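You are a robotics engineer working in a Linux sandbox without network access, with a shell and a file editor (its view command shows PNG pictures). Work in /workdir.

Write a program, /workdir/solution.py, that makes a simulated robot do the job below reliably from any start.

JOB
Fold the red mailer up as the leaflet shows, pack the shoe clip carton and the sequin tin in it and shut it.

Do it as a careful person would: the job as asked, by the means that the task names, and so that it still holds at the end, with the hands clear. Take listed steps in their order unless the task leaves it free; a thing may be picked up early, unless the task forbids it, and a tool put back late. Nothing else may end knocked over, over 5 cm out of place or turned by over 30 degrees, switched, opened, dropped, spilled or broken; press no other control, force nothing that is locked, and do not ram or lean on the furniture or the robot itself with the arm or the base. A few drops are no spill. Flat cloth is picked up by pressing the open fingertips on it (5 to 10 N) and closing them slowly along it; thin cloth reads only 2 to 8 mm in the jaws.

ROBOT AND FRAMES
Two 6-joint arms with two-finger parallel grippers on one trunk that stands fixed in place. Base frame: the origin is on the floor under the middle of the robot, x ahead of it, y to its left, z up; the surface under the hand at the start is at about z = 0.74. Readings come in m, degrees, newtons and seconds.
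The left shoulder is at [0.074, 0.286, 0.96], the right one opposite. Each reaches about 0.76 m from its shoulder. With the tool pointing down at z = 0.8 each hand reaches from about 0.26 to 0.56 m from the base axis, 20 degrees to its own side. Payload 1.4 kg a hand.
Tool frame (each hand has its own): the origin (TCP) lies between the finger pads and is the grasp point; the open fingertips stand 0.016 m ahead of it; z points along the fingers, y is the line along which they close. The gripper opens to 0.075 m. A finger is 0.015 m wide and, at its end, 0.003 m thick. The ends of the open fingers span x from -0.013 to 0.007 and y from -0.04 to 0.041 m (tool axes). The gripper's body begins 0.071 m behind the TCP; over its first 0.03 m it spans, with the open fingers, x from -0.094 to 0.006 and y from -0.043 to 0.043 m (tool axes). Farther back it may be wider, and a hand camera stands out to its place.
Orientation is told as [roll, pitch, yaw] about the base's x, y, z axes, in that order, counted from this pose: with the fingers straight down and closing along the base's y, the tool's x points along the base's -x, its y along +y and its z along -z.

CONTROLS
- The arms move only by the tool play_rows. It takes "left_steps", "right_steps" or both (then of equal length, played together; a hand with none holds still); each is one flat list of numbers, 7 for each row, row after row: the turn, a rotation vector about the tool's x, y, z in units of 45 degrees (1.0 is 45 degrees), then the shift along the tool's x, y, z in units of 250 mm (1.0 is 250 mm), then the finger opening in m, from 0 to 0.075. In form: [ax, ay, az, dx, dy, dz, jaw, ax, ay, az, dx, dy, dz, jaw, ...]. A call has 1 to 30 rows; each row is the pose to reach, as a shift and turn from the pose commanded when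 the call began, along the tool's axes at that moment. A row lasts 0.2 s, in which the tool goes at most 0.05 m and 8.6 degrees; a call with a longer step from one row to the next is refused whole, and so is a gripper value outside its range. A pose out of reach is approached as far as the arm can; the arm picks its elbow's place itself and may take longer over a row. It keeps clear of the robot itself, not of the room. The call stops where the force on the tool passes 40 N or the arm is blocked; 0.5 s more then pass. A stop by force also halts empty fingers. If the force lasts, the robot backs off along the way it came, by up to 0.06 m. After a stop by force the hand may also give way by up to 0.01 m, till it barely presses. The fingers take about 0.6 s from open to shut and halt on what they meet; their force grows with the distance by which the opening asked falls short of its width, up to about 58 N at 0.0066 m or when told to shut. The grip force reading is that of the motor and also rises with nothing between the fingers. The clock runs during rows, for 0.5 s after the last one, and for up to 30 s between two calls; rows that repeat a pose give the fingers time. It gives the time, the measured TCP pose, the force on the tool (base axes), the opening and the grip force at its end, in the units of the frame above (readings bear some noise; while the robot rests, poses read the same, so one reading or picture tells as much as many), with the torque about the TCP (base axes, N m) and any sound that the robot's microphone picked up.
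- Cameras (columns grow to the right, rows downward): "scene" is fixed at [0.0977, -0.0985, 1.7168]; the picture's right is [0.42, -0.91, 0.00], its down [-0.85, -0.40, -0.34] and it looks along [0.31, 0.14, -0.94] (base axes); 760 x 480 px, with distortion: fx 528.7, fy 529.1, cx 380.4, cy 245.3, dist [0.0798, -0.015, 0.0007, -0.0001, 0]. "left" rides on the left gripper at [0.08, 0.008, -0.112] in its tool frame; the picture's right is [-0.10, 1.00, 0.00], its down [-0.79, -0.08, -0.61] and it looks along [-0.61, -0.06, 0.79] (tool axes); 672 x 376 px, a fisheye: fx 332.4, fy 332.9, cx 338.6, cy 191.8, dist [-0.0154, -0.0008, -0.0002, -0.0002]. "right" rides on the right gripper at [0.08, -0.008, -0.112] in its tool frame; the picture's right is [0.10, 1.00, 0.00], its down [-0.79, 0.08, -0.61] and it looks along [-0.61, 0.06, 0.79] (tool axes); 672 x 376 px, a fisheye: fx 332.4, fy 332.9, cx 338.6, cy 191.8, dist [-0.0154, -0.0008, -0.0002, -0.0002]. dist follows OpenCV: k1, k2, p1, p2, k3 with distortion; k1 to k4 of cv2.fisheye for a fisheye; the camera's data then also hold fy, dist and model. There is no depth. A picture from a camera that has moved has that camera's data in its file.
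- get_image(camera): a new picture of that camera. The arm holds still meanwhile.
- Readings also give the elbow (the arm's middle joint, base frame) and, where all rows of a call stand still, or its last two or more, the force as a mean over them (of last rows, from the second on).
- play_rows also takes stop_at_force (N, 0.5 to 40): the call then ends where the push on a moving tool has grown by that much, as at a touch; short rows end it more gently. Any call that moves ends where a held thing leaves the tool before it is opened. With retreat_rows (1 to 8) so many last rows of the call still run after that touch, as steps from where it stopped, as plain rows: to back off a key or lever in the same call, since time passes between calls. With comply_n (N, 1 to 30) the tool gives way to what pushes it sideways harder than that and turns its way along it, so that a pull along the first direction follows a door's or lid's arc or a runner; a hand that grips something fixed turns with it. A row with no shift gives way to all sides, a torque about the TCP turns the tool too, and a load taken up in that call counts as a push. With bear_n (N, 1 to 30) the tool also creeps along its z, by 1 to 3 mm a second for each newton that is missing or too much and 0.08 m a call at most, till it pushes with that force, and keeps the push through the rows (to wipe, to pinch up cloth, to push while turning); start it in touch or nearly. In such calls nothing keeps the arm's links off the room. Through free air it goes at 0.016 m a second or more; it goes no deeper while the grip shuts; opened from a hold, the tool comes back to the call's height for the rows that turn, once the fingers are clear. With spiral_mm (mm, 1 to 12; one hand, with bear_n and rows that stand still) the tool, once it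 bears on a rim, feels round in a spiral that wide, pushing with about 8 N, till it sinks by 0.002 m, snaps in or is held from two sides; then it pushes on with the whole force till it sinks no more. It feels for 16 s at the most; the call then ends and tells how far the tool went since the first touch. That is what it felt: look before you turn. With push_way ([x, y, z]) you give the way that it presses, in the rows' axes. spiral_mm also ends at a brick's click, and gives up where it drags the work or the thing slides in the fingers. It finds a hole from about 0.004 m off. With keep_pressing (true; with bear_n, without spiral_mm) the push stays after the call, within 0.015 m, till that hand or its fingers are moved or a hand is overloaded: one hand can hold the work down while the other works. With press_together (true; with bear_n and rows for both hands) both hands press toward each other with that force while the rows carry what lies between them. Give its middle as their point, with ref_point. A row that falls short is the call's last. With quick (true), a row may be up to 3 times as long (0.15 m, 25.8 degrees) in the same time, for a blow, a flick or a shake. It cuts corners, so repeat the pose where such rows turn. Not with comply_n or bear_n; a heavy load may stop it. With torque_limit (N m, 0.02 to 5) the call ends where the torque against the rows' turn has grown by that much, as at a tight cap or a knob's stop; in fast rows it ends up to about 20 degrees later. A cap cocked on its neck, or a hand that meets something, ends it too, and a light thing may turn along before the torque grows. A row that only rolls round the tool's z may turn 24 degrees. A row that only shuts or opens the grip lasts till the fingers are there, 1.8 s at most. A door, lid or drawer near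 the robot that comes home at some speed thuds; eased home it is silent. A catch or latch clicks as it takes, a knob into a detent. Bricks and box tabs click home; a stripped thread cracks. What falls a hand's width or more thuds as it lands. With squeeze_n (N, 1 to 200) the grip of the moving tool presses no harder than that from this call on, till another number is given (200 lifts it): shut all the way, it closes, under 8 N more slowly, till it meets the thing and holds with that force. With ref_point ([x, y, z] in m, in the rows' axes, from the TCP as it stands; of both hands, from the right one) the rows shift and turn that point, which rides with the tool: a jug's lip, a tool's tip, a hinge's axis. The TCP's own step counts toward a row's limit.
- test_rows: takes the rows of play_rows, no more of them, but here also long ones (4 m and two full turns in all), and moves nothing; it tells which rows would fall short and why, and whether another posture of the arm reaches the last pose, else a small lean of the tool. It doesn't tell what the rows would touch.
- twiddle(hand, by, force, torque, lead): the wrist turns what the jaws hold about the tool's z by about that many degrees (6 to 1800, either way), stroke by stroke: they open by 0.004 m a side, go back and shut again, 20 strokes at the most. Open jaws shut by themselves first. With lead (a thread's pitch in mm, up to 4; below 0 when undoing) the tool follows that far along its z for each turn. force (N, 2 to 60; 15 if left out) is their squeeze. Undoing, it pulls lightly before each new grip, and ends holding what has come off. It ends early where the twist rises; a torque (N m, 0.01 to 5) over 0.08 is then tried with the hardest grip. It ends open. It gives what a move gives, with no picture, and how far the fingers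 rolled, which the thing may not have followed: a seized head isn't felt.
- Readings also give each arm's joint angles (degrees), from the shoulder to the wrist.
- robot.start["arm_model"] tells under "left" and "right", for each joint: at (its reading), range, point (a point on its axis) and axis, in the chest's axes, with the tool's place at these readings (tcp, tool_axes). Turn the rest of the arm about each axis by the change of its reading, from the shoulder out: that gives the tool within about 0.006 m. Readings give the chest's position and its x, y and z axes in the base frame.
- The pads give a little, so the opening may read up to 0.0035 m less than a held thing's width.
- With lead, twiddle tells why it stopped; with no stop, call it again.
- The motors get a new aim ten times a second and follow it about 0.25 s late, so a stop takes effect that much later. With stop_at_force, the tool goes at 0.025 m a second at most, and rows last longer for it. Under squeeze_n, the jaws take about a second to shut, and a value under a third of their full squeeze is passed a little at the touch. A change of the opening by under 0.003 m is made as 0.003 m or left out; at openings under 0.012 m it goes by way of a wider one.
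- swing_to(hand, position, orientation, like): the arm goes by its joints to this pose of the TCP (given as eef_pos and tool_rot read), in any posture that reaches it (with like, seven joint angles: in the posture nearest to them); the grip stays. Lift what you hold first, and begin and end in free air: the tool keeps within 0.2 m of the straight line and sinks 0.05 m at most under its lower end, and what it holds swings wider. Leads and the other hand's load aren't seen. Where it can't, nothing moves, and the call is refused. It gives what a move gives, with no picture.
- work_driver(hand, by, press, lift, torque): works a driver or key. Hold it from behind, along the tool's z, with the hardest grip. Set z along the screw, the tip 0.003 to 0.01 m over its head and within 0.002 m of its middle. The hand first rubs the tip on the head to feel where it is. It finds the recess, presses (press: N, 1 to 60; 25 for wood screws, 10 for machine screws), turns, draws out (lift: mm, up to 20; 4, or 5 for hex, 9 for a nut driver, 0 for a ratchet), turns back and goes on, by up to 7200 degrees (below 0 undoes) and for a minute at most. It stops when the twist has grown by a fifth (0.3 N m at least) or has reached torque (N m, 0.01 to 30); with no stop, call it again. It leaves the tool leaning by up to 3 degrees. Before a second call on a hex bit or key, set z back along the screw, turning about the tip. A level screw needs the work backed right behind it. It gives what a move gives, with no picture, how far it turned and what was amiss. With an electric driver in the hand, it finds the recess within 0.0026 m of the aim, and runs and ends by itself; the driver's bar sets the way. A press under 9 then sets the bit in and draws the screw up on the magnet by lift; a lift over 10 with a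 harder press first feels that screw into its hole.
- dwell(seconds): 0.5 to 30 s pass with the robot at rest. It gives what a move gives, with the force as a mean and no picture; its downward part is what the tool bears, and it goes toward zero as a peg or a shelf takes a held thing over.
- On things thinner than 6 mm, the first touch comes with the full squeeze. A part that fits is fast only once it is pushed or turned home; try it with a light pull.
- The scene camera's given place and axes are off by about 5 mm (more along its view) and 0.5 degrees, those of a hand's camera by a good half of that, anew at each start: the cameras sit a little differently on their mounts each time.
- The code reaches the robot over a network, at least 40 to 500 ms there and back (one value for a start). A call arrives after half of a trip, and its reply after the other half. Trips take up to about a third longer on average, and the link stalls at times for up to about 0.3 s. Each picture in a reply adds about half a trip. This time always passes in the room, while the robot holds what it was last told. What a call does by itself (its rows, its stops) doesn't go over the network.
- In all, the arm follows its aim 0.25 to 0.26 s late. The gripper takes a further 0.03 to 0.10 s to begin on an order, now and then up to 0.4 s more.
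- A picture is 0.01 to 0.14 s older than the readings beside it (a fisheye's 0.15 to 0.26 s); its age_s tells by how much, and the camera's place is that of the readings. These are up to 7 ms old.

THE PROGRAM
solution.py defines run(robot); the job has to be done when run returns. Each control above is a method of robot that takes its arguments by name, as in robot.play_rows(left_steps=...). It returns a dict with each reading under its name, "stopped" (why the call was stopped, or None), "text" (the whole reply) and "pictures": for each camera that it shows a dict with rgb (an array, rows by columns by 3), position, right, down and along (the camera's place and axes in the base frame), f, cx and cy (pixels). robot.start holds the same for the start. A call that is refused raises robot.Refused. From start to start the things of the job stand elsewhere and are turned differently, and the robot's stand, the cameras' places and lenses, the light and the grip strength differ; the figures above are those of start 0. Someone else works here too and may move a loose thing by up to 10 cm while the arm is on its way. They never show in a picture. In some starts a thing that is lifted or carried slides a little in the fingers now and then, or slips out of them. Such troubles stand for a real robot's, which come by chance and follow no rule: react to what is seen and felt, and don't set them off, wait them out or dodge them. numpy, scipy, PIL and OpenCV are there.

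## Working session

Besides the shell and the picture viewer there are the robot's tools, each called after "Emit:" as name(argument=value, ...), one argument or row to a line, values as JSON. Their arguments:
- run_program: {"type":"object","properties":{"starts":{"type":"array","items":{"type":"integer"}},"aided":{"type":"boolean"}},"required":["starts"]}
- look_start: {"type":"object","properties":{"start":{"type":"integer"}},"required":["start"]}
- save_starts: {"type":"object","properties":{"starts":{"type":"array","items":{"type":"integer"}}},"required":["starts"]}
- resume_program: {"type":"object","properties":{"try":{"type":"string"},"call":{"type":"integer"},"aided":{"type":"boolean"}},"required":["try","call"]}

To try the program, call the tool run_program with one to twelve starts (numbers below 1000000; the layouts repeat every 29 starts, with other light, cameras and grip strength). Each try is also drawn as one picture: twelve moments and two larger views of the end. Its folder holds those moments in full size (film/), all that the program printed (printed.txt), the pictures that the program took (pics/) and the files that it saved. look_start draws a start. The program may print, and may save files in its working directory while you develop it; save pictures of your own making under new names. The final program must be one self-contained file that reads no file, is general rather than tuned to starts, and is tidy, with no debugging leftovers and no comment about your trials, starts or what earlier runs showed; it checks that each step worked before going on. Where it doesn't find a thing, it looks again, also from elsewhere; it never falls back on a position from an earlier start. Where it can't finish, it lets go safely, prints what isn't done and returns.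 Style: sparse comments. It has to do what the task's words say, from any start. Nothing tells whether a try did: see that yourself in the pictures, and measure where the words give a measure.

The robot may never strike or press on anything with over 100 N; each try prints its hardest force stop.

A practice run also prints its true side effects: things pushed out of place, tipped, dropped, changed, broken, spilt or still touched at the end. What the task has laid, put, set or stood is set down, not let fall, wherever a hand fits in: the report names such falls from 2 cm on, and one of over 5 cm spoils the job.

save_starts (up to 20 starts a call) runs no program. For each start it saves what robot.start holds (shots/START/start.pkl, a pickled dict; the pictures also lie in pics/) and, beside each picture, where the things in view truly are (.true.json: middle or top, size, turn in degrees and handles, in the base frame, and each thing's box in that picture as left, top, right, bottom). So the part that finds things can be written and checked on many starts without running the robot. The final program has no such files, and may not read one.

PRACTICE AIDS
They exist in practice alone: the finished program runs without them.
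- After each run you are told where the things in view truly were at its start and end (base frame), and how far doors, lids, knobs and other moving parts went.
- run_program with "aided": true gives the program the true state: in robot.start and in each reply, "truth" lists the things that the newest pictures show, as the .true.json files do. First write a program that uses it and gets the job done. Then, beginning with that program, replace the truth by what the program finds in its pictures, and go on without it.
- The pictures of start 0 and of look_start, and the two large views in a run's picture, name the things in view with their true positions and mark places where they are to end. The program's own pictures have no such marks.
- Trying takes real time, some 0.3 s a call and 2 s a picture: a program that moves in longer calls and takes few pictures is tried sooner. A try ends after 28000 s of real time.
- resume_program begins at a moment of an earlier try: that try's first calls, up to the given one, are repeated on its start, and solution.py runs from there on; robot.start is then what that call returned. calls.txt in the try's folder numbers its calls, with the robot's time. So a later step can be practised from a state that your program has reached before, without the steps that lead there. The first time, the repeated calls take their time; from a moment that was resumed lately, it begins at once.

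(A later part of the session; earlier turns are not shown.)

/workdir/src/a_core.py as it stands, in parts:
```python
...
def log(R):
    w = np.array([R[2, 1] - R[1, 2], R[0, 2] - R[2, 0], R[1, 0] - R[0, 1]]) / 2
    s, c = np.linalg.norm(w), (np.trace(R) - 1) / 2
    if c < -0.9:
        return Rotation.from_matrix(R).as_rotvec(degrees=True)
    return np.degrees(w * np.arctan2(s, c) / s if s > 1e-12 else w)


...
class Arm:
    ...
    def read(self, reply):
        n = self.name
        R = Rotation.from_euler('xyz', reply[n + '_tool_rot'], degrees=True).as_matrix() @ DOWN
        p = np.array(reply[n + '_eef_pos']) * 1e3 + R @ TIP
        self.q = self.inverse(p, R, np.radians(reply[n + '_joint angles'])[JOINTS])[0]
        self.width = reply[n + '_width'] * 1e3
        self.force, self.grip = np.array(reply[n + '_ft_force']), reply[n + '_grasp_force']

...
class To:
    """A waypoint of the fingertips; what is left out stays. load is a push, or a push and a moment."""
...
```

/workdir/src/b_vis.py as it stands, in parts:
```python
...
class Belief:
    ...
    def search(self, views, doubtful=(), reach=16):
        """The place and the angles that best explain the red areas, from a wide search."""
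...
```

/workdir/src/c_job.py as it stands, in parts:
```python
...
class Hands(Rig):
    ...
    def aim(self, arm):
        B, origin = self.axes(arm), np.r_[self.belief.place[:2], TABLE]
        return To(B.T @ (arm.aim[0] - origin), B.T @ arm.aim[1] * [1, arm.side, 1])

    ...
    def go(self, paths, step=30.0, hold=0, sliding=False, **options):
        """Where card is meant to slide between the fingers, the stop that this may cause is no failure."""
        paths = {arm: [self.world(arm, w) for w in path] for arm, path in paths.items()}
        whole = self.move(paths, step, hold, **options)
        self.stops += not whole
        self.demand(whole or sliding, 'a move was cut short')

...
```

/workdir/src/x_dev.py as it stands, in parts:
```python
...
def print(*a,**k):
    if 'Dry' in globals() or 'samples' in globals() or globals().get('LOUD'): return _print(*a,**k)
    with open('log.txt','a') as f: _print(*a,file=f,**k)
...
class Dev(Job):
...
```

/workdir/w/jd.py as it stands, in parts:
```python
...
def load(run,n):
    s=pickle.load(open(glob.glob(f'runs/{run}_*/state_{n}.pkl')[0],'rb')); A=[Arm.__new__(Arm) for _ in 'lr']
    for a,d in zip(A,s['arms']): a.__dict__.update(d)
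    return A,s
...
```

```bash
cd /workdir && cat src/e_pack.py
```

```text
class Packer(Folder):
    """From the open box to the shut one."""

    def __init__(self, robot):
        super().__init__(robot)
        self.carried = None

    def withdraw(self):
        """An item that is still in a hand is put back on the table first."""
        carried, self.carried = self.carried, None
        if carried:
            arm, name, lean = carried
            self.wait(1)
            p, berth = self.aim(arm).p, self.grip_at(arm, self.berth(arm), 0, 0).p
            height = 105 if p[2] > 40 or abs(p[1]) < 110 else p[2]
            if arm.width > WIDTHS[name] - 6:
                with suppress(Failed):
                    self.go({arm: [To(vec(*p[:2], height)), To(vec(*berth[:2], height))]}, 15)
                    self.set_down(arm, name, lean)
        super().withdraw()

    def find(self, name, first=0):
        """Look for an item from one place after another."""
        found = []
        for x, y, back in np.roll(VANTAGES, -first, 0):
            for arm in self.arms:
                self.travel(arm, self.fixed(arm, vec(x, y, 200), hand(0, back, 5), 0), hold=1)
            found += [self.shoot(arm).spot(name, *TABLE_TOP) for arm in self.arms]
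            if max(found)[0] > 0.58:
                break
        if max(found)[0] < MATCH:
            found.append(self.shoot(None).spot(name, *TABLE_TOP))
        self.demand(max(found)[0] > MATCH, 'the %s is nowhere to be seen' % name)
        return vec(*max(found)[1:])

    def grip_at(self, arm, spot, yaw, lean):
        return self.fixed(arm, vec(spot[0], spot[1] * arm.side, 4 + 5 * abs(sin(lean))), rot(Z, yaw) @ hand(0, lean), OPEN)

    def ease(self, arm, w):
        """How comfortable a waypoint is for the arm."""
        w = self.world(arm, w)
        q, miss = arm.solve(w.p, w.R, HOME)
        margin = np.degrees(np.minimum(q - arm.limits[:, 0], arm.limits[:, 1] - q)).min()
        room = self.room(arm, [arm.solve(w.p + 25 * Z, w.R, q)[0]], [w.jaw])[0]
        return min(margin, 18) + min(np.degrees(q[2]), 70) + min(room, 15) + 8 * w.R[1, 0] * arm.side - 10 * miss

    def take(self, name, leans):
        """Grip an item and lift it a little."""
        for attempt in range(5):
            spot = self.spots.pop(name) if name in self.spots else self.find(name, attempt)
            arm = self.left if spot[1] > 0 else self.right
            yaws = (-70, -40, 0) if name == 'tin' else wrap(spot[2] * arm.side + vec(0, 180))
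            yaw, lean = max(((yaw, lean) for yaw in yaws for lean in leans),
                            key=lambda way: self.ease(arm, self.grip_at(arm, spot, *way)) - abs(way[1] - leans[0]) / 4)
            w = self.grip_at(arm, spot, yaw, lean)
            self.travel(arm, To(w.p + 50 * Z, w.R, OPEN), hold=2)
            score, *seen = self.shoot(arm).spot(name, spot, 130)
            turn = 0 if name == 'tin' else wrap(2 * (seen[2] * arm.side - yaw)) / 2
            if score > MATCH:
                self.spots[name] = vec(*seen)
                if np.linalg.norm(seen[:2] - spot[:2]) < 25 and abs(turn) < 13:
                    break
        else:
            raise Failed('the %s is not where it seemed to be' % name)
        w = self.grip_at(arm, seen, yaw + turn, lean)
        self.go({arm: [To(w.p + 24 * Z, w.R)]}, 10)
        self.settle(arm, within=2)
        self.go({arm: [w]}, 8, hold=1)
        self.settle(arm, within=2)
        del self.spots[name]
        self.demand(abs(self.shut(arm, 20 if name == 'tin' else 14) - WIDTHS[name]) < 5, 'the %s is not between the fingers' % name)
        self.carried = arm, name, lean
        self.go({arm: [To(w.p + 10 * Z, step=8), To(w.p + 22 * Z)]})
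        return self.carried

    def berth(self, arm):
        """A place for an item beside the room that the folding takes."""
        poses = unfold(self.belief.place, self.belief.angles)
        edge = max((PANELS[name].outline @ R[1] * arm.side).max() + t[1] * arm.side for name, (R, t) in poses.items())
        return vec(410, max(385, edge + 62) * arm.side)

    def set_down(self, arm, name, lean):
        spot = self.berth(arm)
        w = self.grip_at(arm, spot, -40, lean)
        self.go({arm: [To(w.p + 22 * Z, w.R)]}, 20)
        self.settle(arm, within=3)
        self.go({arm: [To(w.p + Z)]}, 8, hold=1)
        self.carried = None
        self.go({arm: [To(jaw=OPEN), To(), To(), To(w.p + 20 * Z, step=10), To(w.p + 50 * Z)]}, hold=1)
        score, *seen = self.shoot(arm).spot(name, spot, 130)
        self.demand(score > MATCH, 'the %s is not where it was set down' % name)
        self.spots[name] = vec(*seen)

    def set_aside(self, name):
        for _ in range(5):
            try:
                if name not in self.spots:
                    self.spots[name] = self.find(name)
                x, y, _ = self.spots[name]
                if abs(y) > 365 and abs(x - 410) < 40:
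                    return
                self.set_down(*self.take(name, (0, 15, -15, 30, -30)))
            except Failed as failure:
                self.recover(failure)
        raise Failed('the %s cannot be set aside' % name)

    def put_in(self, arm, name, lean, floor):
        R = hand(-90, 13, lean)
        p = vec(10, 0, floor + 11 + 5 * abs(sin(lean)))
        self.go({arm: [To(vec(-5, 215, 40), R), To(vec(-10, 170, 100)), To(vec(-10, 0, 100))]}, 24)
        self.go({arm: [To(vec(2, 0, 76))]}, 10)
        self.settle(arm)
        self.demand(arm.width > 30, 'the %s has slipped' % name)
        self.go({arm: [To(p)]}, 8, hold=1)
        self.settle(arm, within=2)
        self.carried = None
        self.go({arm: [To(jaw=arm.width + 9), To(), To(), To(p + [-4, 0, 30], step=8), To(vec(-8, 0, 105))]}, 15, hold=1)

    def inside(self, spot):
        return (np.abs(rot(Z, -self.belief.place[2])[:2, :2] @ (spot[:2] - self.belief.place[:2])) < [45, 72]).all()

    def pack(self, name, floor):
        for _ in range(4):
            try:
                arm, _, lean = self.take(name, (15, 0, 30))
                self.put_in(arm, name, lean, floor)
                score, *seen = self.shoot(arm).spot(name, self.belief.place, 100, floor)
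                self.park(arm)
                if score > 0.2 and self.inside(vec(*seen)):
                    return
            except Failed as failure:
                self.recover(failure)
            self.inspect(self.left)
            self.spots[name] = self.find(name)
            if self.inside(self.spots[name]):
                del self.spots[name]
                return
        raise Failed('the %s does not get into the mailer' % name)

    def wing(self, arm):
        name = 'left wing'
        self.hold_front(arm, (417, 0, 0))
        rest, back, lid = (self.angle(arm, n) for n in (name, 'back', 'lid'))
        stances = (0, -90, 0, 62), (60, -90, 10, 62), (120, -90, 35, 58), (165, -90, 48, 41)

        def shape(t):
            moment = np.interp(t - rest, [0, 15, 35, 80], [0, 110, 160, 170])
            give = np.interp(t, [0, 30, 90, 160, 180], [0, 6, 2, -6, -8])
            return against(name, (162, 77.2 + 38), hand(*keyed(t, *stances)),
                           {'back': back, 'lid': lid + give, name: t}, moment)

        w, T, _ = shape(rest)
        w = To(w.p - 10 * T[:, 2], w.R, 0)
        self.travel(arm, behind(w, 35))
        self.go({arm: [w]}, 10)
        self.sweep({arm: shape}, beyond(rest, 30, 60, 90, 120, 145, 165, 180), limit=1.5)
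        self.wait(2)
        back = unloaded(shape, 150, 130, 110, 88)
        self.expect(arm, {name: 93})
        self.go({arm: back + [To(back[-1].p + 20 * Y), behind(To(back[-1].p + 20 * Y, back[-1].R), 20)]}, 14)
        self.park(arm)
        self.release(self.other(arm))

    def tuck(self, arm):
        """Take the tuck flap by its faces and turn it about its crease while the lid gives way backward."""
        self.hold_front(arm, (440, 0, 0))
        back, lid, rest = (self.angle(arm, name) for name in ('back', 'lid', 'tuck'))

        def shape(t):
            tuck, lean, on_tuck, on_lid = keyed(
                t, (0, rest, lid, 0, 0), (14, rest + 14, lid, 260, 0), (45, 45, -6, 270, 150), (70, 70, -16, 280, 250),
                (124, 124, -47, 280, 280), (160, 95, -22, 0, 0), (185, 72, -8, 0, 0), (200, 58, 6, -60, -150))
            angles = {'back': back, 'lid': lean, 'tuck': tuck}
            tip, T = outside('tuck', (234, 9), angles)
            push = (on_tuck + on_lid) / 100 * vec(cos(lean), 0, sin(lean))
            R = hand(-90, back + lean + tuck - 90, 38)
            return To(tip + CARD / 2 * T[:, 2], R, 0, np.r_[push, np.cross(T @ [-24, 0, 0], push) - on_tuck * Y]), T, angles

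        w, = unloaded(shape, 0)
        self.travel(arm, To(w.p + 42 * Z + 20 * Y, w.R, 40))
        self.go({arm: [To(w.p)]}, 12, hold=1)
        self.settle(arm)
        self.demand(self.shut(arm, 45) < 6, 'the tuck flap is not between the fingers')
        self.sweep({arm: shape}, [0, 20, 45, 70, 97, 124])
        self.wait(2)
        self.sweep({arm: shape}, [124, 185, 200], limit=0)
        self.expect(arm, {'tuck': 60, 'lid': -1}, 5)
        p = self.aim(arm).p
        self.go({arm: [To(jaw=30, load=0 * Z), To(), To(), To(p + [5, 25, 10]), To(p + [10, 100, 14])]}, 15)
        self.park(arm)
        self.carry(self.other(arm), CLOSING_PLACE)
        self.release(self.other(arm))

    def close(self, front):
        """One hand bends the tuck flap in from the front while the other brings the lid down from behind."""
        rear = self.other(front)
        lid, tuck = self.angle(front, 'lid'), self.angle(front, 'tuck')

        def angles(t):
            least, bent = keyed(t, (0, lid, tuck), (8, lid + 5, max(tuck + 10, 76)), (16, lid + 12, max(tuck + 15, 87)),
                                (32, 25, 99), (48, 42, 114), (64, 56, 118), (80, 67, 112))
            return {'back': 90, 'lid': max(least, lid + min(t, 8) / 2), 'tuck': bent}

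        def on_tuck(t):
            reach, lean, moment = keyed(t, (0, 32, 18, 0), (8, 33, 18, 30), (16, 34, 20, 75), (32, 35, 24, 155),
                                        (48, 36, 28, 230), (64, 35, 31, 250), (80, 24, 32, 170))
            return against('tuck', (210 + reach, 0), hand(-68, lean, 30), angles(t), moment)

        def on_lid(t):
            reach, lean, moment = keyed(t, (16, 48, -30, 0), (32, 39, -25, 50), (48, 32, -20, 170), (64, 32, -16, 230),
                                        (80, 32, -16, 250))
            return against('lid', (110.2 + reach, 0), hand(-20, lean, 45), angles(t), moment)

        behind_lid, = unloaded(on_lid, 16)
        self.travel(rear, To(behind_lid.p + [36, 10, 15], behind_lid.R, 0))
        w, T, _ = on_tuck(0)
        self.travel(front, To(w.p - 28 * T[:, 2], w.R, 0))
        self.go({front: [To(w.p - 10 * T[:, 2])], rear: [To(behind_lid.p + 22 * X)]}, 8)
        self.settle(front, rear, within=2)
        self.sweep({front: on_tuck}, [0, 0, 8, 16], limit=1.5)
        self.go({rear: [behind_lid]}, 8)
        self.sweep({front: on_tuck, rear: on_lid}, range(16, 81, 8), limit=2.5)
        self.expect(front, {'lid': 75, 'tuck': 100})
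        p = self.aim(front).p
        self.go({front: [To(p + [-8, 0, 4], load=0 * Z), To(p + [-10, 8, 45], hand(-68, 24, 30)), To(vec(-32, 12, 112))]}, 8)
        self.go({front: [To(vec(-32, 12, 80), load=-2 * Z)]}, 8)
        self.go({rear: [To(load=0 * Z), To(self.aim(rear).p + [12, 5, 25])]}, 12)
        self.go({front: [To(vec(-34, 12, 63), load=-4 * Z), To(load=-7 * Z), To(load=-10 * Z)]}, 6, hold=2)
        self.wait(2)
        self.expect(front, {'lid': 91, 'tuck': 88})
        self.go({front: self.lift_off(front, 50)})


class Job(Packer):
    def prepare(self):
        self.survey()
        self.calibrate((20, 130, 120, 0, 10, 90), (60, 120, 90, 30, 35, 110), (-20, 110, 60, -30, 45, 80),
                       (-40, 135, 70, -85, 5, 90))
        for name in WIDTHS:
            self.set_aside(name)
        self.inspect(self.left)
        self.bring(BLANK_PLACE, self.left)
        self.calibrate((40, 130, 50, -10, 25, 170), (50, 125, 80, 20, 35, 110), (-20, 115, 55, -45, 45, 80),
                       (-40, 135, 60, -85, 5, 90))
        self.park()

    def bring(self, place, arm):
        """Slide the mailer to a place, by the front wall once that stands."""
        step = partial(self.shift, place) if self.angle(arm, 'front') > 74 else lambda arm: self.drag(place)
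        self.repeat(step, arm, lambda: self.near(place, 14), tries=4)

    def work(self, place, step, arm, done, doubtful, tries=3):
        """Repeat a step with the mailer at its place each time."""
        def placed(arm):
            self.bring(place, self.other(arm))
            if not done():
                step(arm)

        self.repeat(placed, arm, done, doubtful, tries)

    def raise_walls(self):
        def until(place, step, arm, name, least, *others, tries=3):
            self.work(place, step, arm, lambda: self.angle(arm, name) > least, [name, *others], tries)

        left, right = self.arms
        until(BLANK_PLACE, self.prise_front, left, 'front', 8, tries=4)
        until(BLANK_PLACE, self.lift_front, left, 'front', 40)
        until(BLANK_PLACE, self.prise_wing, left, 'left wing', 8, tries=4)
        until(BLANK_PLACE, self.lift_back, left, 'back', 31, 'left wing')
        until(FRONT_PLACE, partial(self.bend, 'front'), right, 'front', 78, 'left front ear', 'right front ear')
        until(BACK_PLACE, partial(self.bend, 'back'), left, 'back', 66, 'left back ear', 'left wing')

    def turn_ears_in(self):
        names = 'left back ear', 'left front ear'
        for arm in self.arms:
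            self.repeat(self.ears, arm, lambda: min(self.angle(arm, name) for name in names) > EAR_IN, ['back', *names])

    def fold_sides(self):
        names = 'left outer', 'left top', 'left inner'
        for arm, place in zip(self.arms, SIDE_PLACES):
            self.work(place, self.prise_side, arm, lambda: sum(self.angle(arm, name) for name in names) > 9, names[2:], 4)
            self.work(place, self.raise_side, arm, lambda: self.angle(arm, names[0]) > 22, names[::2])
            self.work(place, partial(self.lock_side, place), arm, lambda: arm in self.locked and self.angle(arm, names[0]) > 80,
                      ['left top', 'back'], 5)

    def pack_items(self):
        self.bring(BOX_PLACE, self.right)
        self.pack('carton', CARD)
        self.inspect(self.left)
        self.pack('tin', CARD + 17)
        self.inspect(self.left)

    def bend_flaps(self):
        for arm in self.arms:
            self.repeat(self.wing, arm, lambda: self.angle(arm, 'left wing') > 78, ['lid', 'left wing'])
        self.repeat(self.tuck, self.left, lambda: self.angle(self.left, 'tuck') > 42, ['lid', 'tuck'])

    def shut_lid(self):
        self.bring(CLOSING_PLACE, self.right)
        self.repeat(self.close, self.right, lambda: self.angle(self.right, 'lid') > 84, ['lid'])

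    def give_up(self):
        try:
            self.withdraw()
            self.park()
        except (Failed, self.robot.Refused) as failure:
            print('The hands stay where they are: %s.' % failure)

    def stages(self):
        return [('laying the blank out', self.prepare), ('raising the front and back walls', self.raise_walls),
                ('turning the ears in', self.turn_ears_in), ('folding the side walls', self.fold_sides),
                ('packing the carton and the tin', self.pack_items), ('bending the wings and the tuck flap', self.bend_flaps),
                ('shutting the lid', self.shut_lid)]
```

```bash
cd /workdir && cat src/a_core.py
```

```text
from contextlib import suppress
from functools import partial

import cv2
import numpy as np
from scipy.ndimage import map_coordinates
from scipy.spatial.distance import cdist
from scipy.spatial.transform import Rotation

# Millimetres, newtons and degrees throughout; only joint vectors are in radians.
X, Y, Z = np.eye(3)
TABLE = 740.0
DOWN = np.diag([-1.0, 1.0, -1.0])
TIP = np.array([0.0, 0.0, 16.0])
OPEN = 75.0
JOINTS = [0, 1, 3, 4, 5, 6]
STIFFNESS = np.array([80e3, 80e3, 80e3, 10e3, 10e3, 10e3])
LAG = np.array([0, 0, 0, 0.4, 0.4, 0.4])
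SLACK = np.radians([[0.38, 1.2, 0.72, 0.77, 0.85, 0.65], [0.38, 1.7, 0.9, 0.82, 1.15, 0.67]])
PLAY = np.radians([0.16, 0.12, 0, 0, 0.1, 0.04])
FLEX = np.radians([0, 0.07, 0, 0.33, 0.2, 0]) / 1e3
MOUNT = {'left': ([80.1, 7.8, -127.6], [-28.45, -31.37, 91.77]),
         'right': ([79.9, -7.8, -127.6], [-30.57, -27.72, 81.09])}
HOME = np.radians([30, 40, 90, 40, 80, 0])


def make_balls():
    """An arm as rows of: link (hand, wrist, wrist, forearm), centre, side of the jaws it rides on, radius."""
    rods = [(0, (-3, -33, -86), (-3, 33, -86), 0, 10), (0, (-84, -33, -86), (-84, 33, -86), 0, 10),
            (0, (-44, 0, -115), (-44, 0, -170), 0, 29), (0, (82, 2, -137), (82, 10, -137), 0, 16),
            (0, (0, 0, -132), (70, 6, -132), 0, 9), (1, (1, 5, 35), (42, 6, 31), 0, 34),
            (2, (79, -2, -85), (78, 0, -55), 0, 26), (2, (5, -11, -5), (-20, 22, 20), 0, 38),
            (2, (0, 0, 0), (63, 10, -15), 0, 18), (3, (17, -30, 45), (230, 10, 15), 0, 30)]
    for s in (-1, 1):
        rods += [(0, (2, s, -3), (0, 14 * s, -70), s, 4), (0, (-2, s, -4), (-70, 12 * s, -62), s, 4),
                 (0, (-10, 4 * s, -22), (-35, 14 * s, -66), s, 5), (0, (-4, 34 * s, -86), (-84, 34 * s, -86), 0, 10)]
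    return np.array([(link, *p, s, r) for link, a, b, s, r in rods
                     for p in np.linspace(a, b, int(np.linalg.norm(np.subtract(a, b)) / max(r, 10)) + 2)])


BALLS = make_balls()


class Failed(Exception):
    pass


def spin(axis, angle):
    x, y, z = axis
    c, s = np.cos(angle), np.sin(angle)
    k = 1 - c
    return np.array([[c + x * x * k, x * y * k - z * s, x * z * k + y * s],
                     [x * y * k + z * s, c + y * y * k, y * z * k - x * s],
                     [x * z * k - y * s, y * z * k + x * s, c + z * z * k]])


def rot(axis, degrees):
    return spin(axis, np.radians(degrees))


def exp(degrees):
    angle = np.linalg.norm(degrees)
    return rot(np.asarray(degrees) / angle, angle) if angle > 1e-10 else np.eye(3)


def log(R):
    w = np.array([R[2, 1] - R[1, 2], R[0, 2] - R[2, 0], R[1, 0] - R[0, 1]]) / 2
    s, c = np.linalg.norm(w), (np.trace(R) - 1) / 2
    if c < -0.9:
        return Rotation.from_matrix(R).as_rotvec(degrees=True)
    return np.degrees(w * np.arctan2(s, c) / s if s > 1e-12 else w)


def wrap(degrees):
    return (degrees + 180) % 360 - 180


def stance(yaw=0.0, lean=0.0, toward=0.0):
    """Tool axes: fingers down, turned by yaw, the wrist leaning toward a bearing."""
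    a = np.radians(toward)
    return rot([-np.sin(a), np.cos(a), 0], lean) @ rot(Z, yaw) @ DOWN


def aimed(way, across):
    """Tool axes: fingers along way, closing as nearly as may be along across."""
    y = across - (across @ way) * way
    y /= np.linalg.norm(y)
    return np.c_[np.cross(y, way), y, way]


class Arm:
    """Kinematics of the fingertips.

    errors: joint offsets (6), shift (3) and tilt (2) of the stand, camera mount (6), local rest (6).
    """

    def __init__(self, start, name):
        model = start['arm_model'][name]
        chest = np.array(start['chest position'])
        self.name, self.side = name, 1 if name == 'left' else -1
        self.zero = np.radians(model['at'])[JOINTS]
        self.limits = np.radians(model['range'])[JOINTS]
        self.points = (np.array(model['point'])[JOINTS] + chest) * 1e3
        axes = np.array(model['axis'])[JOINTS]
        self.axes = axes / np.linalg.norm(axes, axis=1)[:, None]
        self.tool = Rotation.from_matrix(np.array(model['tool_axes']).T).as_matrix()
        self.tip = (np.array(model['tcp']) + chest) * 1e3 + self.tool @ TIP
        self.errors = np.zeros(23)
        self.slack = self.usual = SLACK
        self.lead = np.zeros(6)
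        self.load = np.zeros(6)
        self.read(start)
        self.sent = self.q.copy()
        self.adrift = True
        self.aim = self.pose()
        self.jaw = min(self.width, OPEN)

    def read(self, reply):
        n = self.name
        R = Rotation.from_euler('xyz', reply[n + '_tool_rot'], degrees=True).as_matrix() @ DOWN
        p = np.array(reply[n + '_eef_pos']) * 1e3 + R @ TIP
        self.q = self.inverse(p, R, np.radians(reply[n + '_joint angles'])[JOINTS])[0]
        self.width = reply[n + '_width'] * 1e3
        self.force, self.grip = np.array(reply[n + '_ft_force']), reply[n + '_grasp_force']

    def forward(self, q):
        R, t = np.eye(3), np.zeros(3)
        axes, points = np.empty((6, 3)), np.empty((6, 3))
        for i in range(6):
            axes[i], points[i] = R @ self.axes[i], R @ self.points[i] + t
            R = R @ spin(self.axes[i], q[i] - self.zero[i])
            t = points[i] - R @ self.points[i]
        return R @ self.tip + t, R @ self.tool, axes, points

    def torques(self, q, load):
        p, _, axes, points = self.forward(q)
        return np.cross(axes, p - points) @ load[:3] + axes @ load[3:]

    def burden(self, q):
        """How the joints' friction grows with the weight that they bear."""
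        p, R, axes, points = self.forward(q)
        centre = p - 130 * R[:, 2]
        return np.array([1, 0.15 + abs(np.cross(axes[1], points[2] + points[3] + centre - 3 * points[1])[2]) / 1100,
                         1, 1, 0.75 + abs(np.cross(axes[4], centre - points[4])[2]) / 130, 1])

    def band(self, q):
        """How far each joint's command has to run ahead of it."""
        return self.lead * np.where(self.lead > 0, *self.slack) * self.burden(q)

    def lacking(self):
        """The push that would take the fingertips the rest of the way to their aim."""
        J = np.array([self.torques(self.q, np.r_[e, 0, 0, 0]) for e in np.eye(3)])
        return np.linalg.solve(J / STIFFNESS @ J.T, self.aim[0] - self.pose()[0])

    def inverse(self, p, R, q, margin=-0.05, offset=0.0):
        low, high = self.limits[:, 0] + margin, self.limits[:, 1] - margin
        for _ in range(40):
            at, turn, axes, points = self.forward(q + offset)
            miss = np.r_[p - at, 100 * np.radians(log(R @ turn.T))]
            if miss @ miss < 1e-4:
                break
            J = np.vstack([np.cross(axes, at - points).T, 100 * axes.T])
            pull = J.T @ miss
            J[:, ((q <= low) & (pull < 0)) | ((q >= high) & (pull > 0))] = 0
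            step = np.linalg.solve(J.T @ J + 10 * np.eye(6), J.T @ miss)
            if np.abs(step).max() < 1e-5:
                break
            q = np.clip(q + step * min(1, 0.4 / np.abs(step).max()), low, high)
        return q, np.linalg.norm(miss)

    def offset(self, q, errors):
        p, R, axes, points = self.forward(q)
        weight = 14 * np.cross(axes, p - 130 * R[:, 2] - points)[:, 2]
        return np.radians(errors[:6]) - FLEX * (weight + np.cross(axes, p - points) @ self.load[:3] + axes @ self.load[3:])

    def pose(self, q=None, errors=None):
        """Where the fingertips truly are."""
        q = self.q - PLAY * self.lead if q is None else q
        e = self.errors if errors is None else errors
        p, R = self.forward(q + self.offset(q, e))[:2]
        tilt = exp([e[9], e[10], 0])
        return self.points[0] + tilt @ (p - self.points[0]) + e[6:9] + e[17:20], exp(e[20:]) @ tilt @ R

    def solve(self, p, R, q):
        e = self.errors
        tilt = exp([e[9], e[10], 0])
        p = self.points[0] + tilt.T @ (p - self.points[0] - e[6:9] - e[17:20])
        return self.inverse(p, tilt.T @ exp(e[20:]).T @ R, q, 0.045, self.offset(q, e))

    def balls(self, q, jaw, true=False):
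        p, R, axes, points = self.forward(q + self.offset(q, self.errors) * true)
        s, d = self.side, (points[3] - points[2]) / np.linalg.norm(points[3] - points[2])
        frames = np.array([R * [1, s, 1]] + [np.c_[x, y, z] for x, y, z in (
            (s * axes[4], np.cross(axes[4], R[:, 2]), -R[:, 2]),
            (s * axes[4], s * axes[3], s * np.cross(axes[4], axes[3])), (d, s * axes[3], np.cross(d, axes[3])))])
        link = BALLS[:, 0].astype(int)
        local = BALLS[:, 1:4] + BALLS[:, 4:5] * jaw / 2 * Y
        origins = np.array([p, *points[[5, 3, 2]]]) + (self.pose(q)[0] - p) * true
        return np.einsum('nij,nj->ni', frames[link], local) + origins[link]

    def camera(self, p, R, errors):
        place, turn = MOUNT[self.name]
        return p + R @ (place + errors[11:14]), R @ exp(errors[14:17]) @ exp(turn)


class To:
    """A waypoint of the fingertips; what is left out stays. load is a push, or a push and a moment."""

    def __init__(self, p=None, R=None, jaw=None, load=None, step=None):
        self.p, self.R, self.jaw, self.step = p, R, jaw, step
        self.load = None if load is None else np.r_[load, np.zeros(6)][:6]


class Rig:
    def __init__(self, robot):
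        self.robot = robot
        self.left, self.right = self.arms = [Arm(robot.start, n) for n in ('left', 'right')]
        self.heard = ''

    def note(self, reply):
        for arm in self.arms:
            arm.read(reply)
        self.heard += ' '.join(line for line in reply['text'].split('\n')
                               if not line.startswith(('clock', 'left_', 'right_', 'chest', 'left joints', 'right joints')))
        return reply

    def wait(self, seconds=0.5):
        self.note(self.robot.dwell(seconds=seconds))

    def anchor(self, arm):
        """Make the commanded pose known again."""
        q = arm.q
        p, R = arm.forward(q)[:2]
        try:
            self.note(self.robot.swing_to(
                hand=arm.name, position=((p - R @ TIP) / 1e3).tolist(),
                orientation=Rotation.from_matrix(R @ DOWN).as_euler('xyz', degrees=True).tolist()))
        except self.robot.Refused:
            return
        arm.sent, arm.adrift = q, False
        arm.lead, arm.load, arm.aim = np.zeros(6), np.zeros(6), arm.pose()

    def sample(self, paths, step):
        last = {arm: (*arm.aim, arm.jaw, arm.load) for arm in paths}
        rows = {arm: [] for arm in paths}
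        for i in range(max(map(len, paths.values()))):
            goal, count = {}, 1
            for arm, path in paths.items():
                w = path[i] if i < len(path) else To()
                goal[arm] = [old if new is None else new
                             for old, new in zip(last[arm], (w.p, w.R, w.jaw, w.load))]
                pace = w.step or step
                far = np.linalg.norm(goal[arm][0] - last[arm][0]) / pace
                turn = np.linalg.norm(log(last[arm][1].T @ goal[arm][1])) / min(7, pace / 2)
                count = max(count, int(np.ceil(max(far, turn) - 0.05)))
            for arm in paths:
                (p, R, _, load), (p1, R1, jaw, load1) = last[arm], goal[arm]
                w = log(R.T @ R1)
                rows[arm] += [(p + (p1 - p) * f, R @ exp(w * f), jaw, load + (load1 - load) * f)
                              for f in np.arange(1, count + 1) / count]
            last = goal
        return rows

    def move(self, paths, step=30.0, hold=0, **options):
        """Play the waypoints, leading each joint by its friction's dead band."""
        rows = self.sample(paths, step)
        at = {arm: arm.solve(*arm.aim, arm.q)[0] if arm.load.any() else arm.q for arm in paths}
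        begin = dict(at)
        jaw = {arm: arm.jaw for arm in paths}
        push = {arm: arm.torques(arm.q, arm.load) / STIFFNESS for arm in paths}
        wanted, plan = {}, {arm: [] for arm in paths}
        for arm in paths:
            q, wanted[arm], arm.miss = arm.q, [], 0
            for p, R, _, arm.load in rows[arm]:
                q, miss = arm.solve(p, R, q)
                arm.miss = max(arm.miss, miss)
                wanted[arm].append(q)
        for k in range(len(rows[arm])):
            reverse = False
            for arm in paths:
                change = wanted[arm][k] - at[arm]
                lead = np.where(np.abs(change) > 0.002, np.sign(change), arm.lead)
                reverse |= bool(np.any((lead != arm.lead)[:3] & (np.abs(change)[:3] > 0.005)))
                arm.lead = lead
            if reverse and step < 15:
                for arm in paths:
                    plan[arm].append((at[arm] + arm.band(at[arm]) + push[arm], jaw[arm]))
            for arm in paths:
                q = wanted[arm][k]
                ahead = LAG * (wanted[arm][min(k + 1, len(rows[arm]) - 1)] - q)
                at[arm] = np.where(np.abs(q - at[arm]) > 0.002, q, at[arm])
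                jaw[arm], push[arm] = rows[arm][k][2], arm.torques(q, rows[arm][k][3]) / STIFFNESS
                plan[arm].append((at[arm] + arm.band(at[arm]) + arm.lead * PLAY + push[arm] + ahead, jaw[arm]))
        for arm in paths:
            plan[arm] += plan[arm][-1:] * hold
            p, R, arm.jaw, arm.load = rows[arm][-1]
            arm.aim, arm.travel = (p, R), wanted[arm][-1] - begin[arm]
        return self.play(plan, options)

    def play(self, plan, options):
        poses = {arm: [(arm.sent, arm.jaw)] for arm in plan}
        for k in range(len(next(iter(plan.values())))):
            parts = 1
            for arm in plan:
                (p, R), (p1, R1) = (arm.forward(q)[:2] for q in (poses[arm][-1][0], plan[arm][k][0]))
                parts = max(parts, np.linalg.norm(p1 - p - (R1 - R) @ TIP) / 46, np.linalg.norm(log(R.T @ R1)) / 8)
            parts = int(np.ceil(parts))
            for arm in plan:
                q, (q1, jaw) = poses[arm][-1][0], plan[arm][k]
                q1 = np.clip(q1, arm.limits[:, 0] + 0.005, arm.limits[:, 1] - 0.005)
                poses[arm] += [(q + (q1 - q) * (i + 1) / parts, jaw) for i in range(parts)]
        for first in range(1, len(poses[arm]), 30):
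            steps = {}
            for arm in plan:
                p0, R0 = arm.forward(arm.sent)[:2]
                steps[arm.name + '_steps'] = flat = []
                for arm.sent, jaw in poses[arm][first:first + 30]:
                    p, R = arm.forward(arm.sent)[:2]
                    flat += np.r_[log(R0.T @ R) / 45, R0.T @ (p - p0 - (R - R0) @ TIP) / 250, jaw / 1e3].tolist()
            reply = self.note(self.robot.play_rows(**steps, **options))
            short = [arm for arm in self.arms if reply['stopped'] or arm.name + ' hand out of reach' in reply['text']]
            for arm in short:
                arm.sent, arm.aim, arm.adrift = arm.q.copy(), arm.pose(), True
                arm.lead, arm.load = np.zeros(6), np.zeros(6)
                if not reply['stopped']:
                    self.anchor(arm)
            if short:
                return False
        return True

    def learn(self, arm):
        """After a move through free air: adapt the dead bands to what was left over."""
        sure = (arm.travel * arm.lead > 0.002) & (arm.lead == [[1], [-1]])
        seen = np.clip((arm.sent - arm.q) * arm.lead / arm.burden(arm.q), 0.002, 0.045)
        arm.slack = arm.slack + 0.7 * (seen - arm.slack) * sure
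        arm.usual = arm.usual + 0.08 * (seen - arm.usual) * sure

    def settle(self, *arms, within=1.2):
        for _ in range(3):
            arms = [arm for arm in arms if np.linalg.norm(arm.pose()[0] - arm.aim[0]) > within]
            for arm in arms:
                self.learn(arm)
            if arms:
                self.move({arm: [To()] for arm in arms}, 4)
```

```bash
cd /workdir && for s in 9 13 17; do echo "--- $s"; grep -E "^#[0-9]+ prise " runs/096_start$s/log.txt | cut -c1-120 | head -40; done; echo; grep -hoE "^#[0-9]+ [a-z_]+ .* F[0-9]+" runs/096_start*/log.txt runs/093_start*/log.txt | awk '{n=$2; f=substr($NF,2)+0; c[n]++; if(f>m[n])m[n]=f; if (f>=34) h[n]++} END{for(k in c) print k, c[k], m[k], h[k]}'
```

```text
--- 9
#110 prise see0.87 t0  off[ 0.6 -6.6 -0.3]  |  
#115 prise l[-78 40 2]e[-7 -1 0] w54.2 |  box[388 13 15 0] 
#116 prise l[-81 40 6]e[-3 -1 0] w54.2 | fr9 
#117 prise l[-80 40 10]e[-3 -1 0] w54.2 | fr16 
#118 prise l[-75 40 19]e[0 1 0] w54.2 | fr37 
#120 prise l[-67 40 52]e[2 -3 0] | fr16 
#149 prise see0.92 t0  off[ 1.8 -5.6 -0.1]  |  
#155 prise l[173 99 9]e[-5 2 -6] w51.2 |  stopped in row 2 (left hand): the force on the tool passed its limit at 40 N (
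#166 prise see0.88 t0  off[ 2.4 -5.2  0.3]  |  
#171 prise l[170 99 5]e[-2 2 -2] | lw2 
#172 prise l[170 102 9]e[-3 -1 -3] | lw10 
#173 prise l[170 101 12]e[-3 -3 -3] | lw17 
#174 prise l[170 97 20]e[-1 -5 -2] | lw38 
#176 prise l[162 90 50]e[-1 0 0] | lw18 
#360 prise see0.96 t0  off[ 3.2 -6.3  0.6]  |  
#366 prise l[-28 177 3]e[-1 4 -1] w59.2 | li2 box[432 14 1 0] 
#367 prise l[-28 179 8]e[-2 2 -1] | lt2 li9 
#368 prise l[-28 178 12]e[-2 1 -2] | lt6 li12 
#369 prise l[-28 174 23]e[-1 0 -3] | lfe96 lt5 li36 
#371 prise l[-33 165 55]e[3 -2 3] | lfe92 lt-0 li16 box[431 7 3 0] 
#475 prise see0.93 t0  off[ 1.9 -6.9 -0.5] li+5 |  
#478 prise r[-28 177 3]e[0 6 4] F26 | ri2 box[427 47 0 0] 
#479 prise r[-28 179 8]e[0 4 3] | rt2 ri8 
#480 prise r[-28 178 12]e[-1 3 3] | rt5 ri13 
#481 prise r[-28 174 23]e[-3 2 2] | rfe92 rt-2 box[427 49 0 0] 
#483 prise r[-33 165 55]e[5 3 3] | rfe90 box[427 54 -1 0] 
--- 13
#135 prise see0.82 t0  off[-0.6  3.7 -0.4]  |  
#140 prise l[-81 39 5]e[1 2 -4] w61.6 |  box[395 -4 17 0] stopped in row 3 (left hand): the force on the tool passed its
#151 prise see0.84 t0  off[-0.7  3.6  0.3]  |  
#154 prise l[-78 40 2]e[-7 0 1] w55.4 |  box[396 -4 17 0] 
#155 prise l[-81 40 6]e[-3 0 1] w55.4 | fr10 
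#156 prise l[-80 40 10]e[-3 0 2] w55.4 | fr17 
#157 prise l[-75 40 19]e[-2 1 2] w55.1 | fr38 
#159 prise l[-67 40 52]e[0 -2 -3] | fr17 
#189 prise see0.92 t0  off[-0.3  5.1 -0.5]  |  
#195 prise l[170 99 5]e[-3 4 1] w45.6 | lw3 
#196 prise l[170 102 9]e[-3 1 1] w45.6 | lw11 
#197 prise l[170 101 12]e[-3 0 1] w45.4 | lw18 
#198 prise l[170 97 20]e[-3 -1 1] w45.1 | lw39 box[397 -2 17 0] 
#200 prise l[162 90 50]e[2 1 2] | lw18 
#370 prise see0.94 t0  off[0.9 3.4 0. ]  |  
#375 prise l[-28 180 3]e[-4 2 0] | lo-0 
#376 prise l[-28 177 3]e[-3 7 1] w59.1 | li2 box[439 2 2 0] 
#377 prise l[-28 179 8]e[-3 4 0] w59.1 | lt2 li9 
#378 prise l[-28 178 12]e[-3 3 0] | lt6 li13 
#379 prise l[-28 174 23]e[-4 2 -1] | lfe103 lt8 li33 
#381 prise l[-33 165 55]e[4 -3 2] | fr80 lfe88 lt-0 li14 box[441 -6 4 0] 
#482 prise see0.93 t0  off[ 0.7  3.3 -0.5] lt-7 li+10 |  
#488 prise r[-28 177 3]e[-2 5 1] w59.4 | ri2 
#489 prise r[-28 179 8]e[-2 2 0] w59.1 | rt2 ri9 
#490 prise r[-28 178 12]e[-2 1 0] | rt5 ri13 
#491 prise r[-28 174 23]e[-2 0 0] | rfe105 rt7 ri33 
#493 prise r[-33 165 55]e[2 0 0] | rfe91 rt-0 ri14 box[430 42 -2 0] 
--- 17
#89 prise see0.85 t0  off[-0.8 -3.9  0. ]  |  
#92 prise l[-80 39 5]e[0 2 -4] w61.0 |  stopped in row 2 (left hand): the force on the tool passed its limit at 40 N (th
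#103 prise see0.87 t0  off[-0.6 -4.7  0. ]  |  
#107 prise l[-78 40 2]e[-4 -1 0] w62.7 |  box[399 3 17 0] 
#108 prise l[-79 40 7]e[-5 -1 0] | fr8 box[401 3 17 0] 
#109 prise l[-80 40 10]e[-3 -1 0] | fr0 
#120 prise see0.84 t0  off[-0.1 -4.3  0.2]  |  
#123 prise l[-83 40 4]e[0 2 -4] w63.7 |  box[396 2 17 0] stopped in row 3 (left hand): the force on the tool passed its 
#134 prise see0.86 t0  off[-0.3 -5.3  0. ]  |  
#138 prise l[-78 40 2]e[-4 1 0] w60.5 |  box[396 2 17 0] 
#139 prise l[-78 40 7]e[-6 2 0] w55.3 | fr11 
#140 prise l[-80 40 10]e[-4 2 0] w55.3 | fr17 
#141 prise l[-75 40 19]e[-1 4 1] w54.5 | fr38 
#143 prise l[-67 40 52]e[0 -1 0] | fr17 
#174 prise see0.91 t0  off[ 0.2 -2.9  0.1]  |  
#178 prise l[170 99 5]e[-3 3 -1] w45.0 | lw2 
#179 prise l[170 102 9]e[-3 0 -1] w44.9 | lw10 
#180 prise l[170 101 12]e[-3 -1 -1] w44.9 | lw17 
#181 prise l[170 97 20]e[-2 -3 -1] w44.9 | lw38 box[397 4 17 0] 
#183 prise l[162 90 50]e[1 -1 1] | lw17 
#347 prise see0.97 t0  off[ 0.8 -5.2  0.4]  |  
#353 prise l[-28 177 3]e[-2 3 -1] w61.9 | lt2 box[434 8 1 0] 
#354 prise l[-28 179 9]e[-2 2 -1] | li9 
#355 prise l[-28 178 12]e[-2 1 -1] | lt6 li14 
#356 prise l[-28 174 23]e[-2 -1 -2] | lfe103 li35 
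#358 prise l[-33 165 55]e[5 -1 3] | fr81 lfe89 lt-0 li15 box[435 1 3 0] 
#457 prise see0.93 t0  off[-0.  -4.6  0.1] lt-4 li+15 |  
#460 prise r[-28 177 3]e[-1 4 3] w65.1 F25 | rt2 box[430 42 0 0] 
#461 prise r[-28 177 9]e[-1 5 3] w61.4 F24 | rt4 ri7 
#462 prise r[-28 178 12]e[-1 3 3] w60.7 | rt8 ri11 
#463 prise r[-28 174 23]e[-3 4 2] | rfe90 rt-3 box[430 45 0 0] 
#465 prise r[-33 165 55]e[5 1 5] | rfe88 rt-1 box[430 49 -1 0] 
#474 prise see0.91 t0  off[ 0.6 -4.7  0.1] li+15 |  
#480 prise r[-28 177 3]e[1 4 3] w62.4 | ri12 box[430 46 -1 0] 
#481 prise r[-28 178 9]e[1 2 3] w60.1 | rt1 ri21 
#482 prise r[-28 178 12]e[0 1 3] w59.4 | ri28 
#483 prise r[-28 174 23]e[-1 0 1] | rfe116 rt9 ri42 
#485 prise r[-33 165 55]e[2 -2 2] | rfe88 rt-0 ri20 box[430 56 -3 0] 

click_side 10 27 
prise 8 29 
```

```bash
cd /workdir && grep -E "^#(39[0-9]|40[0-9]|41[0-9]) " runs/096_start15/log.txt | cut -c1-150; echo; grep -E "^#(45[5-9]|46[0-9]|47[0-9]|48[0-5]) " runs/096_start14/log.txt | cut -c1-150; echo; grep -E "^#(28[5-9]|29[0-9]|30[0-9]|31[0-9]|32[0-5]) " runs/096_start15/log.txt | cut -c1-150
```

```text
#390 roll_side r[25 85 39]e[0 4 3] w2.2 | ba90 lo85 lt65 li60 
#391 roll_side l[-18 74 36]e[-5 -3 -4] | lo88 lt78 li69 
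#392 roll_side l[-18 82 25]e[-5 -6 -2] | lbe89 lt76 li95 
#393 pinch_side l[-17 83 21]e[-1 -5 -1] |  box[435 -3 1 0] 
#394 pinch_side l[-17 83 21]e[-2 -1 -1] | lo90 lt68 li112 
#396 release r[13 85 77]e[5 2 5] | rbe81 
#398 pinch_side l[-17 85 21]e[-2 -3 0] w9.7 | lt72 li108 
#399 pinch_side l[-17 86 21]e[-1 -3 0] w11.7 | lt75 li105 
#400 pinch_side l[-17 87 21]e[0 -4 0] w14.3 | lt77 li103 
#402 pinch_side l[-17 90 21]e[1 -8 0] w19.1 | lt79 li101 box[437 -8 1 0] 
#403 pinch_side l[-17 91 21]e[1 -8 -1] w22.7 |  heard: click
#404 pinch_side l[-17 88 12]e[-1 -1 0] | fr86 stopped in row 2 (left hand): the force on the tool passed its limit at 40 N (the readings are from afte
#405 pinch_side l[-37 83 72]e[-1 -2 0] | fr88 box[432 -11 -2 0] 
#412 inspect see0.96 t2  off[ 2.2 -3.5 -0.5] lt+8 li-6 |  
#419 carry r[-53 38 47]e[1 1 -1] w2.6 |  box[431 1 0 0] 

#455 roll_side r[-12 92 78]e[-2 1 -1] | rfe90 rbe90 ro90 rt5 ri20 
#456 roll_side r[-12 78 74]e[-2 3 -5] | rt24 ri34 
#457 roll_side r[-13 73 68]e[-2 2 -3] | rt45 
#458 roll_side r[-15 69 59]e[-1 0 -2] | rt64 ri32 
#459 roll_side r[-17 70 49]e[-4 1 -7] | ro87 rt90 
#461 roll_side r[-18 74 36]e[-4 -1 -5] | ro89 rt98 ri44 
#462 roll_side r[-18 82 25]e[-4 -4 0] w20.7 | rt94 ri68 
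#463 pinch_side r[-17 83 21]e[-5 -4 4] w20.4 | rt90 ri72 
#464 pinch_side r[-16 82 22]e[1 1 -1] | rt70 ri109 box[429 49 -2 0] stopped in row 5 (right hand): the held thing left the tool; the commanded pose is
#465 pinch_side r[-17 83 21]e[1 -1 0] w8.8 | rt73 ri107 
#469 pinch_side r[-17 85 21]e[0 -1 1] w9.5 | ro90 rt78 ri102 
#470 pinch_side r[-17 86 21]e[2 -4 1] w11.6 | rt83 ri97 box[431 51 -2 0] heard: click
#471 pinch_side r[-17 87 21]e[2 -5 0] w13.9 | rt91 ri90 
#472 pinch_side r[-20 92 9]e[-1 0 0] |  box[430 48 -2 0] stopped in row 2 (right hand): the force on the tool passed its limit at 40 N (the readings a
#473 pinch_side r[-37 83 72]e[-1 -1 -1] | rt89 box[428 51 -1 0] 
#480 inspect see0.95 t2  off[ 1.7  2.7 -0.1] li+4 rt-5 ri+4 |  

#285 carry l[-57 38 47]e[0 0 0] w2.6 | fr82 box[433 5 0 1] 
#288 ears see0.94 t0  off[ 1.3 -5.4 -0. ]  |  
#290 ear r[79 119 6]e[3 11 -1] |  
#291 ear r[47 119 21]e[-19 -7 -3] | fr84 rbe6 box[428 3 0 0] 
#299 ears see0.83 t0  off[ 1.2 -4.4 -0.3] rbe+74 WRONG |  
#302 ear r[-41 119 19]e[4 -2 1] | rfe26 box[432 4 1 0] 
#303 ear r[-26 109 21]e[2 0 2] | rfe54 
#304 ear r[-18 90 24]e[1 -1 1] | rfe90 
#305 ear r[-21 72 25]e[0 0 0] | rfe123 
#306 ear r[-31 59 23]e[-2 2 -1] | rfe155 
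#307 wait | rfe156 
#308 ear r[-19 134 37]e[1 1 -1] | rfe88 
#315 inspect see0.96 t2  off[ 1.6 -4.2 -0.4]  |  
#319 grip_front l[-56 38 46]e[1 1 0] w6.2 |  box[434 4 1 0] 
#320 wait |  box[436 5 1 0] 
#323 carry l[-56 38 46]e[1 1 1] w2.6 |  box[433 5 1 0] 
#325 ears see0.97 t0  off[ 2.1 -4.7 -0.9]  |  
```

```bash
cd /workdir && cat > w/d47.py <<'E'
import pickle,glob,re,numpy as np,os
np.set_printoptions(precision=0,suppress=True,linewidth=200)
for d in sorted(glob.glob('runs/096_*')+glob.glob('runs/093_*')):
    L=open(d+'/log.txt').read()
    for m in re.finditer(r'#(\d+) prise see',L):
        n=int(m[1]); out=[]; pressed=0
        for k in range(n+1,n+10):
            f=d+'/state_%d.pkl'%k
            if not os.path.exists(f): continue
            s=pickle.load(open(f,'rb'))
            for a in s['arms']:
                if a['load'][2]<-5: out.append('%s %.0f|%s|%.0f w%.0f'%(a['name'][0],-a['load'][2],a['force'],np.linalg.norm(a['force']),a['width'])) if pressed<3 else 0; pressed+=1
            if re.search(r'#%d prise .*stopped'%k,L): out.append('STOP'); break
        if out and out[0][0]=='l' and out[0][2:4]!='18': print(d[5:],n,' ; '.join(out))
E
python w/d47.py
```

```text
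093_start12 133 l 19|[-5.  2. 22.]|22 w69 ; l 19|[-6.  2. 22.]|23 w61 ; l 19|[-5.  2. 22.]|22 w56
093_start12 171 l 16|[-2.  1. 22.]|22 w60 ; l 16|[-6.  3. 22.]|23 w48 ; l 16|[-6.  2. 21.]|22 w46
093_start26 93 l 19|[ 1. -1. 21.]|21 w69 ; l 19|[-4. -1. 19.]|20 w54 ; l 19|[-4.  0. 20.]|21 w54
093_start26 131 l 16|[-4.  3. 19.]|19 w60 ; l 16|[-5.  4. 20.]|21 w45 ; l 16|[-3.  2. 19.]|19 w45
093_start3 107 l 19|[ 0. -1. 23.]|23 w69 ; l 19|[-4.  0. 21.]|22 w53 ; l 19|[-5.  0. 21.]|22 w53
093_start3 146 l 16|[-4.  1. 20.]|20 w59 ; l 16|[-2.  2. 19.]|19 w45 ; l 16|[-4.  3. 19.]|20 w45
093_start4 100 l 19|[-2. -2. 21.]|21 w69 ; l 19|[-5.  2. 20.]|20 w58 ; STOP
093_start4 118 l 19|[-2. -2. 21.]|22 w71 ; l 19|[-4. -1. 20.]|20 w55 ; l 19|[-6.  1. 20.]|21 w55
093_start4 153 l 16|[-4.  2. 20.]|20 w60 ; l 16|[-3.  2. 21.]|21 w44 ; l 16|[-4.  2. 19.]|20 w44
093_start5 121 l 19|[-1. -2. 22.]|22 w70 ; l 19|[-6. -1. 20.]|21 w61 ; l 19|[-4.  0. 22.]|23 w56
093_start5 160 l 16|[ 0. -0. 19.]|19 w60 ; l 16|[-2.  2. 18.]|18 w44 ; l 16|[-5.  2. 19.]|19 w44
093_start8 79 l 19|[ 2. -2. 24.]|24 w69 ; l 19|[-5. -0. 21.]|21 w57 ; l 19|[-4.  2. 22.]|22 w56
093_start8 117 l 16|[ 1.  1. 18.]|18 w60 ; l 16|[-3.  3. 20.]|20 w45 ; l 16|[-5.  3. 18.]|19 w45
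093_start9 93 l 19|[ 1. -0. 23.]|23 w71 ; l 19|[-6.  0. 21.]|22 w54 ; l 19|[-4.  1. 21.]|21 w54
093_start9 130 l 16|[ 1.  0. 17.]|17 w60 ; l 16|[-1.  2. 17.]|17 w45 ; l 16|[-3.  1. 19.]|19 w45
096_start10 111 l 19|[-1. -2. 24.]|24 w69 ; l 19|[-4.  0. 22.]|23 w61 ; l 19|[-5.  2. 21.]|22 w56
096_start10 151 l 16|[-4.  2. 21.]|21 w60 ; l 16|[-3.  3. 21.]|21 w45 ; l 16|[-4.  1. 20.]|21 w45
096_start11 94 l 19|[-2. -2. 20.]|21 w71 ; l 19|[-3. -2. 20.]|20 w55 ; l 19|[-4.  1. 20.]|20 w55
096_start11 132 l 16|[-1.  3. 19.]|20 w60 ; l 16|[-4.  4. 20.]|21 w45 ; l 16|[-4.  3. 20.]|20 w45
096_start13 135 l 19|[-3. -3. 22.]|23 w71 ; STOP
096_start13 151 l 19|[-4.  0. 23.]|23 w70 ; l 19|[-5. -0. 20.]|21 w55 ; l 19|[-5.  2. 22.]|22 w55
096_start13 189 l 16|[-3.  1. 22.]|22 w60 ; l 16|[-5.  4. 22.]|23 w46 ; l 16|[-6.  3. 21.]|22 w46
096_start14 94 l 19|[-4.  2. 22.]|22 w70 ; l 19|[-5.  0. 20.]|20 w56 ; l 19|[-5.  1. 21.]|21 w56
096_start14 134 l 16|[-1.  2. 21.]|21 w60 ; l 16|[-3.  2. 20.]|20 w46 ; l 16|[-5.  2. 19.]|20 w45
096_start15 88 l 19|[ 2. -1. 24.]|24 w71 ; l 19|[-5.  1. 21.]|21 w55 ; l 19|[-5.  1. 21.]|21 w55
096_start15 126 l 16|[-2.  2. 20.]|20 w60 ; l 16|[-3.  4. 21.]|21 w45 ; l 16|[-5.  1. 21.]|21 w45
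096_start17 89 l 19|[-0. -2. 22.]|23 w68 ; STOP
096_start17 103 l 19|[ 4. -1. 23.]|23 w71 ; l 19|[-4. -2. 21.]|21 w63 ; l 19|[-1. -1. 21.]|21 w52
096_start17 120 l 19|[-0. -0. 22.]|22 w71 ; STOP
096_start17 134 l 19|[ 0. -1. 22.]|22 w71 ; l 19|[-4. -1. 22.]|23 w60 ; l 19|[-4.  1. 21.]|22 w55
096_start17 174 l 16|[-0. -2. 18.]|18 w60 ; l 16|[-3.  3. 19.]|19 w45 ; l 16|[-4.  2. 18.]|19 w45
096_start6 100 l 19|[-4.  1. 23.]|24 w71 ; l 19|[-2. -2. 21.]|21 w55 ; l 19|[-4.  1. 22.]|22 w55
096_start6 136 l 16|[-5.  3. 20.]|21 w60 ; l 16|[-1.  2. 20.]|20 w44 ; l 16|[-4.  1. 20.]|20 w44
096_start9 110 l 19|[ 2. -2. 23.]|23 w71 ; l 19|[-5. -1. 20.]|21 w54 ; l 19|[-4. -0. 21.]|21 w54
096_start9 149 l 16|[-1.  1. 16.]|16 w60 ; STOP
096_start9 166 l 16|[-4.  2. 18.]|19 w61 ; l 16|[-2.  3. 18.]|18 w44 ; l 16|[-2.  2. 17.]|17 w44
```

```bash
cd /workdir && sed -n 88,93p runs/096_start17/calls.txt | cut -c1-200; cat > w/e56.py <<'E'
LOUD=True
def run(robot):
    Dev.fix=False; Dev.quiet=False
    g=Dev(robot); L=g.L; p=g.aim(L).p
    g.go({L:[To(p+3*X,jaw=51.5)]},hold=5,squeeze_n=26,sliding=True)
    print(g.robot.text[-700:])
E
./mk w/e56.py 096_start17 91
```

```text
88 151.9 s play_rows
89 152.2 s get_image
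90 154.1 s play_rows
91 155.8 s play_rows
92 156.9 s play_rows
93 160.4 s play_rows
```

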